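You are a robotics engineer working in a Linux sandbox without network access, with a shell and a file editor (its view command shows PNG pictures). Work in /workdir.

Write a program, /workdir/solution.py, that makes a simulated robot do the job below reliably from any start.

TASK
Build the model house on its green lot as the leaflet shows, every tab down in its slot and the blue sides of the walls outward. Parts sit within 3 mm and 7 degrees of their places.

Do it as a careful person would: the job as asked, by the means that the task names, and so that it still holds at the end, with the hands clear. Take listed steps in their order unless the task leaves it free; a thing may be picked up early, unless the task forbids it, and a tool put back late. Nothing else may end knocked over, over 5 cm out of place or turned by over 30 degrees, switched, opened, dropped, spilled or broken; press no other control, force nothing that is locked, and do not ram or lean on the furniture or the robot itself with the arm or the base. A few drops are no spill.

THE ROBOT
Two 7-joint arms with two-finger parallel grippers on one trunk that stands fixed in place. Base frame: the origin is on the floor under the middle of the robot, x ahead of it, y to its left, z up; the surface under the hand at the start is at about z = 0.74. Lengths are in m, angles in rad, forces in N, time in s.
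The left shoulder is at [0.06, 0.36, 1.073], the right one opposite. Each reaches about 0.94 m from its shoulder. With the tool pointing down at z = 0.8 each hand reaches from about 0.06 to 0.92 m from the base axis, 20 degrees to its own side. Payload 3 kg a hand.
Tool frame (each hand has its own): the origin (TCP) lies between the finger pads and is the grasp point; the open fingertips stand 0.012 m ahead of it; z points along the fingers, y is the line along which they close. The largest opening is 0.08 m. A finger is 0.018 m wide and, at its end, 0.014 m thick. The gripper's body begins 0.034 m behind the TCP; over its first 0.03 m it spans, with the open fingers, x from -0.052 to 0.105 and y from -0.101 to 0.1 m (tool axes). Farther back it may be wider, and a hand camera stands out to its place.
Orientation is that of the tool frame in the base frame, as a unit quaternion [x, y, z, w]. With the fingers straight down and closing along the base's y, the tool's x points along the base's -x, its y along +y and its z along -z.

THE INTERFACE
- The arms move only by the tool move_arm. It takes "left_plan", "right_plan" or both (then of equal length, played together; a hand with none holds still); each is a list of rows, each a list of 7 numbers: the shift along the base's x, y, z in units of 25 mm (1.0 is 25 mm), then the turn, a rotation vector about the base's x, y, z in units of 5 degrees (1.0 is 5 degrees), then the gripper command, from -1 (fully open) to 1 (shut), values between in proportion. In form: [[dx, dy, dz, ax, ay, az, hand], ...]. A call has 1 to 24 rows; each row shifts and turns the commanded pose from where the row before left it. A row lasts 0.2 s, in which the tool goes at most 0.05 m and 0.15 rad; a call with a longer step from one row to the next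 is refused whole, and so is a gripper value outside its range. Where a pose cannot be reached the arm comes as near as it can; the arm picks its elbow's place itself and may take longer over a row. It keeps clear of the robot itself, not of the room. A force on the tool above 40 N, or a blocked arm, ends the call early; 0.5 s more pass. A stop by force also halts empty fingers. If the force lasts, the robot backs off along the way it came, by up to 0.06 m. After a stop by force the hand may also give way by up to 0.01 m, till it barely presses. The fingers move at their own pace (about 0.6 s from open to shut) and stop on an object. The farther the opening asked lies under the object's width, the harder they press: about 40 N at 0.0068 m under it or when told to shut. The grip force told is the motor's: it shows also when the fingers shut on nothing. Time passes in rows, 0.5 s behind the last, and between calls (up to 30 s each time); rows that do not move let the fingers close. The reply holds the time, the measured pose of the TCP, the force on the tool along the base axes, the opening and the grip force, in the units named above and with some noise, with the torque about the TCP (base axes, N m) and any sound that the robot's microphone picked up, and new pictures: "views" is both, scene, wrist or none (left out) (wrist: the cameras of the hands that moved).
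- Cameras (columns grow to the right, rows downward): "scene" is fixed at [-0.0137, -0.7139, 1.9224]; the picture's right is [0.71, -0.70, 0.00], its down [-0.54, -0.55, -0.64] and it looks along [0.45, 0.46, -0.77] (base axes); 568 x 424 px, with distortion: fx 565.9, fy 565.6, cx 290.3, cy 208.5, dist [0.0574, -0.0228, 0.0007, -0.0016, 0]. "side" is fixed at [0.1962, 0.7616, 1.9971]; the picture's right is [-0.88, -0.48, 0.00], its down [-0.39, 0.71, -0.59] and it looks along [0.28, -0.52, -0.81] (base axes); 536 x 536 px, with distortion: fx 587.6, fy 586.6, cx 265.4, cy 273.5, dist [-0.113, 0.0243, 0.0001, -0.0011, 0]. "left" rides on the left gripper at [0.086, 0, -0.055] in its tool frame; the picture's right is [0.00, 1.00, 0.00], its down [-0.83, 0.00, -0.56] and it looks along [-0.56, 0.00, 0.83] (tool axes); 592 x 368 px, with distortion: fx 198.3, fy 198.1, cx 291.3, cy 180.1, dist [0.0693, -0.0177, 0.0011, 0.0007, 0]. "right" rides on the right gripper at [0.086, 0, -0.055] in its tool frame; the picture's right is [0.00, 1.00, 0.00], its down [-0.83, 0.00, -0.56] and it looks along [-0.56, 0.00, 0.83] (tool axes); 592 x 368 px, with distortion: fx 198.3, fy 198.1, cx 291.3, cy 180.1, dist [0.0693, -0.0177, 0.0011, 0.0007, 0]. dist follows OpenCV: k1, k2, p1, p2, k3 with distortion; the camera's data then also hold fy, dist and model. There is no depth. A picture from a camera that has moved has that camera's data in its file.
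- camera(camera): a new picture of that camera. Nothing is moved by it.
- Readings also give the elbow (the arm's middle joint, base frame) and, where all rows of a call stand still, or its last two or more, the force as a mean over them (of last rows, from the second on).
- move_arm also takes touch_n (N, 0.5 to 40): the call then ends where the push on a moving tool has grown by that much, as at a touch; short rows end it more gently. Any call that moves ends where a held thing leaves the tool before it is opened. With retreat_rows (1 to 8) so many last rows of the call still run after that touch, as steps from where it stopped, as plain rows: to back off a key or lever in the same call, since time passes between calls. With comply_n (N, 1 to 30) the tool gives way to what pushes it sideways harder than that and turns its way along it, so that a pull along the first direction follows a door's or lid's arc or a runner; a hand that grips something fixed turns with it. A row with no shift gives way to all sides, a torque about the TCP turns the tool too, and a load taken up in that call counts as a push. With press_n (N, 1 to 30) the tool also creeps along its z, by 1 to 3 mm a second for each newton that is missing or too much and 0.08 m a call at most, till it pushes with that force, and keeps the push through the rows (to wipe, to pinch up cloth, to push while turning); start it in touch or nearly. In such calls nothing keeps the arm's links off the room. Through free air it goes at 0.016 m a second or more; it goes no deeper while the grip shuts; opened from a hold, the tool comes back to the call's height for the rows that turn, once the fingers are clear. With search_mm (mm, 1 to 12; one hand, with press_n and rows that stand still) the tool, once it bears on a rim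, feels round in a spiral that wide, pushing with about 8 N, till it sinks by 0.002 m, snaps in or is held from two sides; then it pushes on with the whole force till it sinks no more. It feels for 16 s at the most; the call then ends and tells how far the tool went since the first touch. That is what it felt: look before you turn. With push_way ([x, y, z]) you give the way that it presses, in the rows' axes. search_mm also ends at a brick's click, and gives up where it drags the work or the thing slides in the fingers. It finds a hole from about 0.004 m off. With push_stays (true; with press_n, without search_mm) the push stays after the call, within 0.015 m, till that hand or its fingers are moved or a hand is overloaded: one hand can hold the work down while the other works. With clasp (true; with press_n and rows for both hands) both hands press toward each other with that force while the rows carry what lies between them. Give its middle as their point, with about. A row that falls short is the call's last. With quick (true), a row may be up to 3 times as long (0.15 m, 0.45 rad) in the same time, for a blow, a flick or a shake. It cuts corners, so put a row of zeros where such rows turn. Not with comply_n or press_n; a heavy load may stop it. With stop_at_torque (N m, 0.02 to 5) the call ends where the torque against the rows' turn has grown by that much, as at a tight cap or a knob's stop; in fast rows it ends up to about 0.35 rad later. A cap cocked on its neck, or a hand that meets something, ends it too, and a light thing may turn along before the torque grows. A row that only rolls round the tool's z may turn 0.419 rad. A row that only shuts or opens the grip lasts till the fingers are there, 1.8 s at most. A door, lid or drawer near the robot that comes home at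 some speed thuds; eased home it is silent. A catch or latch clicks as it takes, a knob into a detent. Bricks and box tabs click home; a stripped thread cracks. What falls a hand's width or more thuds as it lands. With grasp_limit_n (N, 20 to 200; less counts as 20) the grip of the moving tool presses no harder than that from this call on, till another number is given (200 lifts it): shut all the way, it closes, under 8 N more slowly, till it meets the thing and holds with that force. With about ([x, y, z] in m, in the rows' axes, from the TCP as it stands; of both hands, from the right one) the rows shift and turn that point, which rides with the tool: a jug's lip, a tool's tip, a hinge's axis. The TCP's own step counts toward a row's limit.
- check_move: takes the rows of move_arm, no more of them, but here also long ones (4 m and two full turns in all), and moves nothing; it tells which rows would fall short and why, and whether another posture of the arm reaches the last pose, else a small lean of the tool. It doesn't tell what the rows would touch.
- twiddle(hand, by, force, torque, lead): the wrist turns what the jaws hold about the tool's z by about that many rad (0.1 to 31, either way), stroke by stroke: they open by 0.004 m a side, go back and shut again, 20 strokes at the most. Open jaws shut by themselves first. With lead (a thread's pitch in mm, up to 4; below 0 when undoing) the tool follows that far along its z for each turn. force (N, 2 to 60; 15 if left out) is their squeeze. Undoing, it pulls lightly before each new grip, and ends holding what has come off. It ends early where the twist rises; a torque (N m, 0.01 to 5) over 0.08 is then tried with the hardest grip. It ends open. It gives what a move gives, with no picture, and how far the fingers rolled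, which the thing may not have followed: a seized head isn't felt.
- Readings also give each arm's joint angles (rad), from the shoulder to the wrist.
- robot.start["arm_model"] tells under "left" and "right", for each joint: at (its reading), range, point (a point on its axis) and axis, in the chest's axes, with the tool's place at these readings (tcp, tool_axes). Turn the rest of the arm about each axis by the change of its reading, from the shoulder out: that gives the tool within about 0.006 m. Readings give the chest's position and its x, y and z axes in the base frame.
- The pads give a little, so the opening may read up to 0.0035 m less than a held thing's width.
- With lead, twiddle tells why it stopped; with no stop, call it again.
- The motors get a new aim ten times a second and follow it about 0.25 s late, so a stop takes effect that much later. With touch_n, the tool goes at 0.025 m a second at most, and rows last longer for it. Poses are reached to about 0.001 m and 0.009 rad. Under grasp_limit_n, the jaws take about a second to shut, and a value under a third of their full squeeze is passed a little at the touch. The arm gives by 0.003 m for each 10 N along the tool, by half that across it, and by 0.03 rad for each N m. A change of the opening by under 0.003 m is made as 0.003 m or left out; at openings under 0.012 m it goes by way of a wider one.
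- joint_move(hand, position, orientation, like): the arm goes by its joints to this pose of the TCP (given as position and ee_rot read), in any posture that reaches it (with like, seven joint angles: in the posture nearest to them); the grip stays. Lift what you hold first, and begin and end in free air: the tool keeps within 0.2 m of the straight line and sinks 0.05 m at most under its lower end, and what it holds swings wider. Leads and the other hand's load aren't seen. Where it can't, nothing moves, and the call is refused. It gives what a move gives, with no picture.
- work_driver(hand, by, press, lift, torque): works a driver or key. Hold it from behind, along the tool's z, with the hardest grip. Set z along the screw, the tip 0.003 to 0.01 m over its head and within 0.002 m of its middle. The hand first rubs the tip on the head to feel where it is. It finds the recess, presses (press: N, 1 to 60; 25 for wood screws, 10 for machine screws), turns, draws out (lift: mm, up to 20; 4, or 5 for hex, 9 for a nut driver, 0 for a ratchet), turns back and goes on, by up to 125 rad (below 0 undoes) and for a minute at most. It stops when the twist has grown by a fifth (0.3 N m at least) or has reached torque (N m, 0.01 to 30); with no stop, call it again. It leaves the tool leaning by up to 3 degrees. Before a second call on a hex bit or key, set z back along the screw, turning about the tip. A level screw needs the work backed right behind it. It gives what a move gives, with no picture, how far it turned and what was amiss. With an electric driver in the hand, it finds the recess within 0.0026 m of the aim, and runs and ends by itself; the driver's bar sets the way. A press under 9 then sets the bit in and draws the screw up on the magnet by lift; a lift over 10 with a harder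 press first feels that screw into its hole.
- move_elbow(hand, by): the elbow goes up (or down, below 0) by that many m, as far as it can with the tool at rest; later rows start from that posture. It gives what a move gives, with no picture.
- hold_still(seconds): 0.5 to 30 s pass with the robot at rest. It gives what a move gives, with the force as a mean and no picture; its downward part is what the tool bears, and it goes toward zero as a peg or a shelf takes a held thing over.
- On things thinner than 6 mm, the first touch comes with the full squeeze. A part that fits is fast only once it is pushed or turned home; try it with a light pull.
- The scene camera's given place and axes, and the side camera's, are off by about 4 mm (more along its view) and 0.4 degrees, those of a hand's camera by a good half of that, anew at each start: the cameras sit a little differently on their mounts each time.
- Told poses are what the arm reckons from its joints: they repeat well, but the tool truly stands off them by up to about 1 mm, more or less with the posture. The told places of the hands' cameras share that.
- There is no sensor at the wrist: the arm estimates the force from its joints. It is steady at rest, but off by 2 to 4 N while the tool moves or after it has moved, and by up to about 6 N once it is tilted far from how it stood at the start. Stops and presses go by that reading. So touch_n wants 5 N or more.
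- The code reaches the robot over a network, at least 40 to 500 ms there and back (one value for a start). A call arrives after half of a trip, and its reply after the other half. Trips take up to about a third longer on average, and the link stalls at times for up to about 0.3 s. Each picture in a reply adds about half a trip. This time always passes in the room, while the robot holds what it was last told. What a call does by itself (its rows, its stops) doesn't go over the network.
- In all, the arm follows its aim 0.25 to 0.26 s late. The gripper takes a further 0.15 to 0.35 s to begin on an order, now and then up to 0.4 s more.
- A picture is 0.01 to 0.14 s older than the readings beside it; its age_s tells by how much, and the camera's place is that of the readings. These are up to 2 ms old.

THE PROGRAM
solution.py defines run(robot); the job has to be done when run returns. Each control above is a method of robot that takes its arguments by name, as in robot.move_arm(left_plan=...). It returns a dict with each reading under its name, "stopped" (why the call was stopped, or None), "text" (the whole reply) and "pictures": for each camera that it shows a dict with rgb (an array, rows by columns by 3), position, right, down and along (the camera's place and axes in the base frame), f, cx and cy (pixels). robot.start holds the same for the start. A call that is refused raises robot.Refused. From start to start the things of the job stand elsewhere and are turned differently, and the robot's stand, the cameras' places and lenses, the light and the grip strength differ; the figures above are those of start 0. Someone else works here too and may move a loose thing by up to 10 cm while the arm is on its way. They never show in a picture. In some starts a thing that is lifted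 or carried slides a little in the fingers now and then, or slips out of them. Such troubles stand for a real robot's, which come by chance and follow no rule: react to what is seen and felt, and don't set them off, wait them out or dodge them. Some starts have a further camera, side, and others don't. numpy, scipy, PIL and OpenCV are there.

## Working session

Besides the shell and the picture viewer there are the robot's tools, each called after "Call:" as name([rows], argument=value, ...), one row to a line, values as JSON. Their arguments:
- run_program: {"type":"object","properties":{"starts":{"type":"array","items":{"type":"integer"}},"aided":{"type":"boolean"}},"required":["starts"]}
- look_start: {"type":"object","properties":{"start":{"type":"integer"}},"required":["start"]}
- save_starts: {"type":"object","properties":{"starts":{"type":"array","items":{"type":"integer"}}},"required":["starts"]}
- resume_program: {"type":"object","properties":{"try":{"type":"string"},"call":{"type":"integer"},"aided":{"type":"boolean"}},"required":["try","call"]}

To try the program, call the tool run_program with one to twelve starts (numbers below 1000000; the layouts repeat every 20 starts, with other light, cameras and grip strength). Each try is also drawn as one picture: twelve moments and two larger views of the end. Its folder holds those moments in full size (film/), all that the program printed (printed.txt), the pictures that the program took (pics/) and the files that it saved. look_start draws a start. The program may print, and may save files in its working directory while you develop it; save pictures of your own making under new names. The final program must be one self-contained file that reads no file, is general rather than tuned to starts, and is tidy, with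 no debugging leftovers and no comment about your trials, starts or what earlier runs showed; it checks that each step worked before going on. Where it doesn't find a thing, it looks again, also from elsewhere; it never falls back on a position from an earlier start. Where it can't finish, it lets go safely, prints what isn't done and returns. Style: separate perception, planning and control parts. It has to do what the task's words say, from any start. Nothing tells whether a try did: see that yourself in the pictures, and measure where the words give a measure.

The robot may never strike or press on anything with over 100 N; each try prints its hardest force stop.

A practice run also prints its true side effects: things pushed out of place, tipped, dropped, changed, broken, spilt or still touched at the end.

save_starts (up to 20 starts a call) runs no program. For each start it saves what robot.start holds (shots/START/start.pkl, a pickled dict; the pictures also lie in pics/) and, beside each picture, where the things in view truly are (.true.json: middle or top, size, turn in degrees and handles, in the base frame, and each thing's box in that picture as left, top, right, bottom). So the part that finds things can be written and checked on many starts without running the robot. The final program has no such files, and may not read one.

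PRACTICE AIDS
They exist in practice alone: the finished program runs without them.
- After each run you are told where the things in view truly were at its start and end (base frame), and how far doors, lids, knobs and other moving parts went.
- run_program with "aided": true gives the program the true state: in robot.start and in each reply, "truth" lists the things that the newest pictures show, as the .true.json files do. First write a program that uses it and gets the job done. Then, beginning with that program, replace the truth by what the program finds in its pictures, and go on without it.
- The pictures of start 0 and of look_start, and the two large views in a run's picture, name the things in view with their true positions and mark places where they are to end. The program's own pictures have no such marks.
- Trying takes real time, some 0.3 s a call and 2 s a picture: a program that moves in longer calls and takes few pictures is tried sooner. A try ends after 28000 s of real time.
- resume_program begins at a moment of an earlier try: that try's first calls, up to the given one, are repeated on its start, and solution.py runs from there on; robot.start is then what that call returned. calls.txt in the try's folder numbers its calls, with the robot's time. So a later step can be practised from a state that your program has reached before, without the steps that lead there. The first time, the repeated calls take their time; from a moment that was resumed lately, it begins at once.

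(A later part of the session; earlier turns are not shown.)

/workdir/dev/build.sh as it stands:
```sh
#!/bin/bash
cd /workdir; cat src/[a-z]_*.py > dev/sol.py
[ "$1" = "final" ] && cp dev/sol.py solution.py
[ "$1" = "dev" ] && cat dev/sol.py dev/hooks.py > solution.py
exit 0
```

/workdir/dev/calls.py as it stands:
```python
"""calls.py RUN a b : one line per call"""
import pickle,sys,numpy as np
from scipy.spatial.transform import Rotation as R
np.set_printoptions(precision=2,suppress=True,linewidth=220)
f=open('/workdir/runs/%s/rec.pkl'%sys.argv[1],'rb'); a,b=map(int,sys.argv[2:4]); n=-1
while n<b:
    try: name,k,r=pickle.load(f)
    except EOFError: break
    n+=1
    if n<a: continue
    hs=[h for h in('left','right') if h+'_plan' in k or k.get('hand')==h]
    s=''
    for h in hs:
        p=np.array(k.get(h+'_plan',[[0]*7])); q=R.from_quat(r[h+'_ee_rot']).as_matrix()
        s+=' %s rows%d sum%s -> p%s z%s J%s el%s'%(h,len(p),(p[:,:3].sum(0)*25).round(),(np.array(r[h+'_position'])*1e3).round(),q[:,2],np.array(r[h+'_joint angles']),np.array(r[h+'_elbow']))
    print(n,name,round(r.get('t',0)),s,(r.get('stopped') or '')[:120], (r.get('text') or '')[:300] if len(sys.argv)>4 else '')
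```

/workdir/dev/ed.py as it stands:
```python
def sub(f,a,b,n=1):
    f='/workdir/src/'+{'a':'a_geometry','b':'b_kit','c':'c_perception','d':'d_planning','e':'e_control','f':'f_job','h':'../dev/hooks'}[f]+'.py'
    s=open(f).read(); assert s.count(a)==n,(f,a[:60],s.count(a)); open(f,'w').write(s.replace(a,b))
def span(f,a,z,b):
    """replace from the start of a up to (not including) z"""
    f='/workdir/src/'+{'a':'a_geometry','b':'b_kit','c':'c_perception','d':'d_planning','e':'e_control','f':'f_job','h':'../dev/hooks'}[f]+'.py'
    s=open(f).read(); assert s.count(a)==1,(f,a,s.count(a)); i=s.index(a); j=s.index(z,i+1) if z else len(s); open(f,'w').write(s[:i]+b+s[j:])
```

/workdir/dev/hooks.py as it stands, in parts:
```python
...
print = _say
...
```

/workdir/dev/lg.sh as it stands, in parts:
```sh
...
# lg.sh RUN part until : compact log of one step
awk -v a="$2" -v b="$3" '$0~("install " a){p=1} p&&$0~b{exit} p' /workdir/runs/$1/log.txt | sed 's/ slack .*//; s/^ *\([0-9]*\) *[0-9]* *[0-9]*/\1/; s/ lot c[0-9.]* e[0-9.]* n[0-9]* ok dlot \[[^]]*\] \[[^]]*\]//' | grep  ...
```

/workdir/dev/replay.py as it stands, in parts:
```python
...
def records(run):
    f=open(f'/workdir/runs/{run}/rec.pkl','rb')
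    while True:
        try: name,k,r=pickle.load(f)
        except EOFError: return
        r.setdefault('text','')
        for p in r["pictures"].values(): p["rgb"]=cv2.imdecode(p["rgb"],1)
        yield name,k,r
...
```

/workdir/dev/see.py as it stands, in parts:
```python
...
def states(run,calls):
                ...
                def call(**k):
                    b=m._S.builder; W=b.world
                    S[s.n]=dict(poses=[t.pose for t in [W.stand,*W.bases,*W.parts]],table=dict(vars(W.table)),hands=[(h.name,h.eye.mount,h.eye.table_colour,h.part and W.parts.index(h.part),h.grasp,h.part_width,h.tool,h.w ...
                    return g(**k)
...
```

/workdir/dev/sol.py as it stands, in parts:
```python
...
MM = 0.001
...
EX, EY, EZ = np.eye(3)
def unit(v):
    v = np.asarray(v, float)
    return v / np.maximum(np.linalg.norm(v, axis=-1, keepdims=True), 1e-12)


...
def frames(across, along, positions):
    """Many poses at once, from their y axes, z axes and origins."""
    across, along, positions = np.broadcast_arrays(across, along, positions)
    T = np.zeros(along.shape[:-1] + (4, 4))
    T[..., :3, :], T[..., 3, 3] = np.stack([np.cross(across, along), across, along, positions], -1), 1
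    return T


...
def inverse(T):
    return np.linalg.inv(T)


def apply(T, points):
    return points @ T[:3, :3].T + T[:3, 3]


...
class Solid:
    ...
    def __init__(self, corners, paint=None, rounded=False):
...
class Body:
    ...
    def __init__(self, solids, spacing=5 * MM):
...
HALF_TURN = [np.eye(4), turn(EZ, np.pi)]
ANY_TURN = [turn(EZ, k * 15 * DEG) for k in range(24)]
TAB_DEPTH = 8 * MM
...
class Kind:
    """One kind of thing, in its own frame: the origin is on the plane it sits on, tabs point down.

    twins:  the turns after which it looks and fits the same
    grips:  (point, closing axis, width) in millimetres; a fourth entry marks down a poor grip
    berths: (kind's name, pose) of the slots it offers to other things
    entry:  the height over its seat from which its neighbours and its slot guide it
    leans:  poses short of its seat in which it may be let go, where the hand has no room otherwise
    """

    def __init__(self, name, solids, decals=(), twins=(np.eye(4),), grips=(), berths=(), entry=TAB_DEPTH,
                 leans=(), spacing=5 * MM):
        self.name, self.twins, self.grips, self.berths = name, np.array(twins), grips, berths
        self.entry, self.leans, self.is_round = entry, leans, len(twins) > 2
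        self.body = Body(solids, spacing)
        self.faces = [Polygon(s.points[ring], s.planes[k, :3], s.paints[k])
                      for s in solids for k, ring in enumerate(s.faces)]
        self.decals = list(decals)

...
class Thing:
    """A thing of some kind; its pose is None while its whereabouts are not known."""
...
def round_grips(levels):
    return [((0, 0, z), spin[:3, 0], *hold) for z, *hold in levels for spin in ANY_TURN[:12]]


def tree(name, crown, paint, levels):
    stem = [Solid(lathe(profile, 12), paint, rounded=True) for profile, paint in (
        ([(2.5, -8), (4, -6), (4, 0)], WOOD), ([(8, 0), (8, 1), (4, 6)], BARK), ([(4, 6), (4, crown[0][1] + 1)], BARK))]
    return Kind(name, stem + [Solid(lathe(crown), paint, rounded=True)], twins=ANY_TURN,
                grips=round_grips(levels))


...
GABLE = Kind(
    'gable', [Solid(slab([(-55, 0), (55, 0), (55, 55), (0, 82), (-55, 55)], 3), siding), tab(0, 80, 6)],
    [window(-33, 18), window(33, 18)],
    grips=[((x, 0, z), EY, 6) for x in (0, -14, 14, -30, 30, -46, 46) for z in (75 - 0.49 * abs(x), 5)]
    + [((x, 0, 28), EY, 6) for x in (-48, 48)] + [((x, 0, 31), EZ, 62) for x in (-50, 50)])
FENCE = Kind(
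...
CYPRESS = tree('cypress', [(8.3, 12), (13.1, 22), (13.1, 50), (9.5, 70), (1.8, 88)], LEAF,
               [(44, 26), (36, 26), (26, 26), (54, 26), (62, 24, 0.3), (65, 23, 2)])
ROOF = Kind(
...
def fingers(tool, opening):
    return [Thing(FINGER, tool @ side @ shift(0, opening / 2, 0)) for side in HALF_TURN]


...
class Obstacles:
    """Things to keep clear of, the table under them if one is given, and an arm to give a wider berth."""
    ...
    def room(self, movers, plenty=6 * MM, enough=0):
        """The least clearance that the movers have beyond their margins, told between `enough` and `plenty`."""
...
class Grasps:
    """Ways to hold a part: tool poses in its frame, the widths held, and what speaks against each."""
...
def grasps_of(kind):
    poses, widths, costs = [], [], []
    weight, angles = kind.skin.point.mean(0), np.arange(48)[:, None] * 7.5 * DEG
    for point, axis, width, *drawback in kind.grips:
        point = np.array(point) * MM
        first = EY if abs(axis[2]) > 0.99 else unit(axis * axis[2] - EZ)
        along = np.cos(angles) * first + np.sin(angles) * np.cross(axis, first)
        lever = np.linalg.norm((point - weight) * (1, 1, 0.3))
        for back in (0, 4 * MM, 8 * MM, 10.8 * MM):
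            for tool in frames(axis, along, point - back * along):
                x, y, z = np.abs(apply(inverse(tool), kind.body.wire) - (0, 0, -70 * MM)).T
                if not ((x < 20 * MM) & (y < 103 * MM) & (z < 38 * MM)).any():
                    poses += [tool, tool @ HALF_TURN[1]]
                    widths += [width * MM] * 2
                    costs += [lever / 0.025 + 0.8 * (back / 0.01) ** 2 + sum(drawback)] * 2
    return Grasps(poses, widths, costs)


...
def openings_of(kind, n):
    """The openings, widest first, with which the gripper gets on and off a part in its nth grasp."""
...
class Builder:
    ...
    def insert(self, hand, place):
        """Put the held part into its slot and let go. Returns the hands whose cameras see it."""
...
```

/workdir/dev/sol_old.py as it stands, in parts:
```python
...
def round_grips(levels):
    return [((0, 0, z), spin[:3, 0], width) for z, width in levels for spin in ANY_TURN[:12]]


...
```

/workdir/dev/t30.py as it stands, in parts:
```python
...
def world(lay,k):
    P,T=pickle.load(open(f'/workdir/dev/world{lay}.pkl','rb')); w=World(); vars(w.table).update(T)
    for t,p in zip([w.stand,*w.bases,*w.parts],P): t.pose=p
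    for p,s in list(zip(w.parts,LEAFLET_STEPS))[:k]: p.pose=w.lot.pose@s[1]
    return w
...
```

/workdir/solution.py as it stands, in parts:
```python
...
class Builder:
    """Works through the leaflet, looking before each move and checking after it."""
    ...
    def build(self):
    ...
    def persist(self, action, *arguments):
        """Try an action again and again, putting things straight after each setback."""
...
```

View /workdir/v/a.png

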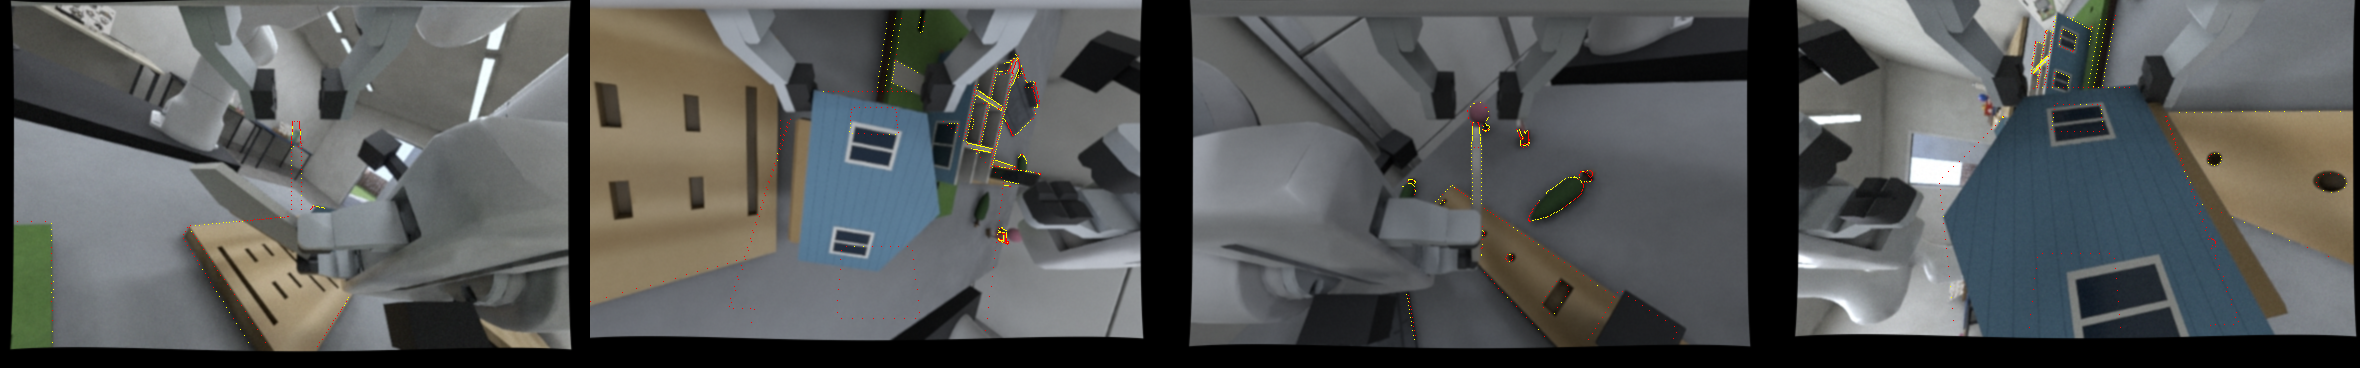

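```bash
cd /workdir/dev && python - <<'E'
from ed import *
sub('b','''    grips:  (point, closing axis, width) in millimetres; a fourth entry marks down a poor grip
''','''    grips:  (point, closing axis, width) in millimetres
    tapers: grips where it narrows, which hold only with the whole pad
''')
sub('b','''    def __init__(self, name, solids, decals=(), twins=(np.eye(4),), grips=(), berths=(), entry=TAB_DEPTH,
                 leans=(), spacing=5 * MM):
        self.name, self.twins, self.grips, self.berths = name, np.array(twins), grips, berths
''','''    def __init__(self, name, solids, decals=(), twins=(np.eye(4),), grips=(), tapers=(), berths=(), entry=TAB_DEPTH,
                 leans=(), spacing=5 * MM):
        self.name, self.twins, self.grips, self.tapers, self.berths = name, np.array(twins), grips, tapers, berths
''')
sub('b','''    return [((0, 0, z), spin[:3, 0], *hold) for z, *hold in levels for spin in ANY_TURN[:12]]
''','''    return [((0, 0, z), spin[:3, 0], width) for z, width in levels for spin in ANY_TURN[:12]]
''')
sub('b','def tree(name, crown, paint, levels):','def tree(name, crown, paint, levels, tapers=()):')
sub('b','''                grips=round_grips(levels))''','''                grips=round_grips(levels), tapers=round_grips(tapers))''')
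sub('b','(62, 24, 0.3), (65, 23, 2)])','(62, 24)], [(70, 21)])')
sub('b',''' + [((x, 0, 31), EZ, 62) for x in (-50, 50)])''','''
    + [((side * 47.6, 0, 23.6), unit([side * 0.232, 0, 1]), 69) for side in (-1, 1)])''')
span('d','''    for point, axis, width, *drawback in kind.grips:''','''    return Grasps(poses, widths, costs)''','''    holds = [*itertools.product(kind.grips, np.array([0, 4, 8, 10.8]) * MM, [0]),
             *itertools.product(kind.tapers, np.array([0, 4]) * MM, [1])]
    for (point, axis, width), back, drawback in holds:
        point = np.array(point) * MM
        first = EY if abs(axis[2]) > 0.99 else unit(axis * axis[2] - EZ)
        along = np.cos(angles) * first + np.sin(angles) * np.cross(axis, first)
        lever = np.linalg.norm((point - weight) * (1, 1, 0.3))
        for tool in frames(axis, along, point - back * along):
            x, y, z = np.abs(apply(inverse(tool), kind.body.wire) - (0, 0, -70 * MM)).T
            if not ((x < 20 * MM) & (y < 103 * MM) & (z < 38 * MM)).any():
                poses += [tool, tool @ HALF_TURN[1]]
                widths += [width * MM] * 2
                costs += [lever / 0.025 + 0.8 * (back / 0.01) ** 2 + drawback] * 2
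''')
E
./build.sh; ls; ls ../runs | head -30; python - <<'E'
import sys; sys.path.insert(0,'/workdir/dev')
from sol import *
G=grasps_of(GABLE)
for n in range(len(G.poses)):
    if G.widths[n]>.05 and n%2==0 and abs(G.poses[n][1,2])>.96 and G.poses[n][0,3]>0 and G.poses[n][1,3]>.009:
        g=G.poses[n]; print(np.round(g[:3,3]*1e3,1),np.round(g[:3,2],2),openings_of(GABLE,n),[round(Obstacles([f]).room([Thing(GABLE,np.eye(4))],.006,-1)*1e3,2) for f in fingers(g,.069)])
E
(python scan.py 16 17 "[11,12]"; python scan.py 40 41 "[11,12]"; python scan.py 19 20 "[11,12]") & (python scan.py 2 6 "[11,12]"; python scan.py 13 16 "[11,12]"); wait
```

```text
base.py
bench.py
build.sh
cal005.pkl
calls.py
collect.py
cols.pkl
data.py
e1.py
e2.py
e3.py
e4.py
e5.py
e6.py
ed.py
fake.py
fixed0.pkl
fixed4.pkl
grips.py
hooks.py
jumps.py
lg.sh
lotfit.py
ls.py
meas.py
mkw.py
mkworld.py
par.sh
replay.py
route.py
s7.py
scan.py
see.py
sheet.py
sol.py
sol_old.py
st.py
state6.pkl
stats.py
t1.py
t10.py
t11.py
t12.py
t13.py
t14.py
t15.py
t16.py
t17.py
t18.py
t19.py
t2.py
t20.py
t21.py
t22.py
t23.py
t24.py
t25.py
t26.py
t27.py
t28.py
t29.py
t3.py
t30.py
t31.py
t32.py
t33.py
t34.py
t35.py
t36.py
t4.py
t40.py
t40r.py
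t41.py
t42.py
t43.py
t44.py
t5.py
t50.py
t51.py
t52.py
t53.py
t54.py
t55.py
t56.py
t6.py
t7.py
t8.py
t9.py
top.py
two.sh
util.py
world0.pkl
world1.pkl
world10.pkl
world11.pkl
world12.pkl
world13.pkl
world14.pkl
world15.pkl
world16.pkl
world17.pkl
world18.pkl
world19.pkl
world2.pkl
world3.pkl
world4.pkl
world5.pkl
world6.pkl
world7.pkl
world8.pkl
world9.pkl
002_start1
003_start0
004_start0
005_start0
005_start1
005_start4
006_start0
006_start4
007_start0
007_start1
007_start10
007_start11
007_start2
007_start3
007_start4
007_start5
007_start6
007_start7
007_start8
007_start9
008_start4
009_start0
010_start3
010_start6
011_start0
011_start15
011_start3
011_start6
012_start0
012_start10
[50.3 10.4 23. ] [-0.25 -0.97  0.06] [np.float64(0.079), np.float64(0.07800000000000001)] [np.float64(0.12), np.float64(-0.03)]
[49.  10.7 23.3] [-0.13 -0.99  0.03] [np.float64(0.079), np.float64(0.07800000000000001)] [np.float64(0.1), np.float64(-0.04)]
[47.6 10.8 23.6] [-0. -1.  0.] [np.float64(0.079), np.float64(0.07800000000000001)] [np.float64(0.12), np.float64(-0.03)]
[46.2 10.7 23.9] [ 0.13 -0.99 -0.03] [np.float64(0.079), np.float64(0.07800000000000001)] [np.float64(0.11), np.float64(-0.04)]
[44.9 10.4 24.2] [ 0.25 -0.97 -0.06] [np.float64(0.079), np.float64(0.07800000000000001)] [np.float64(0.03), np.float64(-0.02)]
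16 [0.71 0.06] -179 cyp:H3[z66 y2 t22] cyp:H2[z74 y2 t22] 5s
2 [0.67 0.11] 162 cyp:H1[z70 y1 t8] cyp:H1[z66 y1 t8] 7s
3 [0.56 0.05] 152 cyp:H0[z70 y0 t0] cyp:H1[z62 y0 t0] 7s
40 [0.72 0.  ] 174 cyp:H1[z66 y1 t15] cyp:HH2[z74 y2 t22] 13s
4 [0.62 0.04] -176 cyp:H1[z66 y1 t8] cyp:H1[z62 y0 t0] 6s
5 [0.68 0.02] 169 cyp:HH1[z66 y1 t15] cyp:H2[z66 y1 t15] 7s
19 [ 0.62 -0.08] -166 cyp:H2[z66 y2 t22] cyp:NONE(shove) 9s
13 [0.57 0.06] 178 cyp:H0[z62 y0 t0] cyp:H1[z66 y1 t8] 7s
14 [0.7  0.05] -97 cyp:H0[z58 y1 t8] cyp:3[z41 y9 t60] 3s
15 [ 0.59 -0.04] -16 cyp:NONE(shove) cyp:H0[z73 y1 t8] 9s
```

```bash
cd /workdir/dev && cat > resume.py <<'E'
"""resume.py RUN CALL [parts]: writes a solution.py that carries on from that call with the state believed then."""
import sys,base64,zlib
from see import *
run,n=sys.argv[1],int(sys.argv[2]); count=int(sys.argv[3]) if len(sys.argv)>3 else 15
S=dict(states(run,0)[n]); first=next(records(run))[2]
S['start']={k:v for k,v in first.items() if k not in('pictures','truth','text')}
blob=base64.b64encode(zlib.compress(pickle.dumps(S))).decode()
os.system('./build.sh dev')
open('/workdir/solution.py','a').write('''
import base64 as _b64, zlib as _z
_R = _pickle.loads(_z.decompress(_b64.b64decode(%r)))
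_init = Builder.__init__
def _resumed(b, robot):
    now = robot.start; robot.start = _R['start']; _init(b, robot); robot.start = now
    b.rig.call('hold_still', seconds=0.5); W = b.world; vars(W.table).update(_R['table'])
    for t, p in zip([W.stand, *W.bases, *W.parts], _R['poses']): t.pose = p
    for h, (name, mount, col, part, grasp, pw, tool, width) in zip(b.rig.hands, _R['hands']):
        h.eye.mount, h.eye.table_colour, h.opening = mount, col, h.width
        if part is not None: h.part, h.grasp, h.part_width, h.held_width, h.opening = W.parts[part], grasp, pw, h.width, 0
    b.placed = W.parts[:_R['placed']]
def _build(b):
    for part in b.world.parts[_R['placed']:][:%d]:
        b.persist(b.install, part); b.placed.append(part)
Builder.__init__, Builder.build = _resumed, _build
'''%(blob,count))
print('placed',S['placed'])
E
python resume.py 016_start104 198 1; sed -n 199,202p ../runs/016_start104/calls.txt | cut -c1-150;  python calls.py 016_start104 196 200 | cut -c1-60
```

```text
placed 5
199 492.7 s move_arm
200 494.9 s move_arm
201 496.3 s move_elbow
202 496.8 s camera
196 camera 0   
197 move_arm 486  left rows15 sum[  12.  -36. -124.] -> p[49
198 camera 0   
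199 move_arm 493  left rows24 sum[25. 19. -4.] -> p[515. 426
200 move_arm 495  left rows6 sum[ 5.  4. -1.] -> p[520. 430.
```

Call:
resume_program(try="016_start104", call=198)

```text
start 104: the program ran to its end; ended at 607 s after 46 calls; force stops 0; side effects: none; picture: runs/017_start104/film.png
truly, at the start (base frame, m): model lot middle [0.622, 0.037, 0.751], turned -176.0 degrees; notched hall wall middle [0.547, 0.268, 0.778], turned 8.0 degrees; cross wall middle [0.542, 0.302, 0.778], turned 8.0 degrees; cross wall middle [0.537, 0.335, 0.778], turned 8.0 degrees; window wall middle [0.533, 0.369, 0.779], turned 8.0 degrees; door wall middle [0.528, 0.403, 0.779], turned 8.0 degrees; gable wall middle [0.523, 0.436, 0.793], turned 8.0 degrees; gable wall middle [0.518, 0.47, 0.793], turned 8.0 degrees; picket fence middle [0.513, 0.503, 0.764], turned 8.0 degrees; model chimney middle [0.574, -0.145, 0.804], turned -89.0 degrees; model porch middle [0.757, -0.113, 0.766], turned 163.0 degrees; model cypress middle [0.617, -0.508, 0.753], turned 136.0 degrees; model cypress middle [0.479, -0.253, 0.753], turned 75.0 degrees; model cherry tree middle [0.397, -0.487, 0.774], turned 61.0 degrees; model yard sign middle [0.402, -0.372, 0.768], turned 39.0 degrees; model roof middle [0.778, -0.3, 0.764], turned 76.0 degrees
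truly, at the end (base frame, m): model lot middle [0.622, 0.037, 0.751], turned -176.0 degrees; notched hall wall middle [0.634, 0.008, 0.783], turned 4.0 degrees; cross wall middle [0.666, 0.011, 0.784], turned -86.0 degrees; cross wall middle [0.602, 0.006, 0.783], turned -86.0 degrees; window wall middle [0.638, -0.044, 0.785], turned 4.0 degrees; door wall middle [0.631, 0.06, 0.785], turned -176.0 degrees; gable wall middle [0.721, 0.015, 0.798], turned 94.0 degrees; gable wall middle [0.517, 0.479, 0.793], turned 8.0 degrees; picket fence middle [0.513, 0.504, 0.764], turned 8.0 degrees; model chimney middle [0.574, -0.145, 0.804], turned -89.0 degrees; model porch middle [0.757, -0.113, 0.766], turned 163.0 degrees; model cypress middle [0.617, -0.508, 0.753], turned 136.0 degrees; model cypress middle [0.479, -0.253, 0.753], turned 75.0 degrees; model cherry tree middle [0.397, -0.487, 0.774], turned 61.0 degrees; model yard sign middle [0.402, -0.372, 0.768], turned 39.0 degrees; model roof middle [0.778, -0.3, 0.764], turned 76.0 degrees
not done: gable, porch, chimney, roof, cherry tree, cypress, cypress, sign, fence
calls 46 sim 607 cpu 7
```

```bash
cd /workdir && sed 's/ slack .*//' runs/017_start104/log.txt | grep -v "feel.* - left\|raise_elbow" | cut -c1-170
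```

```text
   1   488    1 install gable
   1   488    1  locate gable
   8   506    2   search gable v2 c2.1 e0.77 n15867 ok at [495. 422. 760.] z[-53.  85.   1.] 
   8   506    2  pick left tilt0 g[-47.6 -10.8  23.6] o78
   8   506    2  pick_up gable
  10   510    3   confirm True c2.1 e0.72 n8366 ok [ 0.  -0.2  0.1] [ 0.1 -0.1 -0.1] 
  13   519    3   take w68.1 F[2.3 1.3 1.6]
  14   521    3  place NONE
  14   521    3  hand_over left
  21   543    4   fit_in_hand c-0.0 e0.78 n11469 BAD in tool [0. 0. 0.] [0. 0. 0.] 
  24   552    4   take w5.7 F[ 0.9 -2.   1.4]
  28   564    4  place right tilt0 k0 c0.1
  28   564    4  insert right
  31   575    5   post_observer d(tool) [245.  84. 114.]
  33   575    5   fit_in_hand c2.4 e0.84 n3382 ok in tool [-1.4 -0.1  0.1] [-0.1 -0.4 -0.3] 
  33   575    6   fit_with_lot part c2.4 e0.86 n3389 ok lot c2.5 e0.82 n46458 ok dlot [ 1.8 -0.  -0.4] [-0.  -0.1  0.1] seat [  1.3 -12.3  22.7] [ 0.3 -0.1  0.2]
  33   575    6   lower right
  38   587    6   fit_in_hand c2.4 e0.87 n3253 ok in tool [-0.4  0.1 -0.1] [-0.1 -0.2 -0.2] 
  38   587    6   fit_with_lot part c2.4 e0.86 n3315 ok lot c2.6 e0.82 n48776 ok dlot [-0.   0.2 -0. ] [-0. -0.  0.] seat [ 0.3 -0.   0.1] [ 0.4 -0.3  0.2]
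  42   593    7  fit_with_lot part c2.1 e0.88 n3142 ok lot c2.5 e0.84 n50016 ok dlot [ 0.1 -0.2  0.1] [-0.  -0.  -0.1] seat [ 0.4 -0.   0.5] [ 0.  -0.   0.2]
  42   593    7 withdraw
  46   607    7  unwind right 0.08->0.00 [-0.4 -0.7 -0.   2.6 -0.   1.2 -0.4]
  46   607    7 SAY not done: gable, porch, chimney, roof, cherry tree, cypress, cypress, sign, fence
```

```bash
cd /workdir/dev && ./build.sh dev && cat > ends.py <<'E'
"""ends.py: checks pasted 'truly, at the end' lines, or result files of runs"""
import glob,sys,os
for d in sorted(glob.glob('/workdir/runs/%s*'%sys.argv[1]))[:1]: print(os.listdir(d))
E
python ends.py 016
```

```text
['log.txt', 'film', 'calls.txt', 'solution.py', 'rec.pkl', 'printed.txt', 'pics', 'film.png']
```

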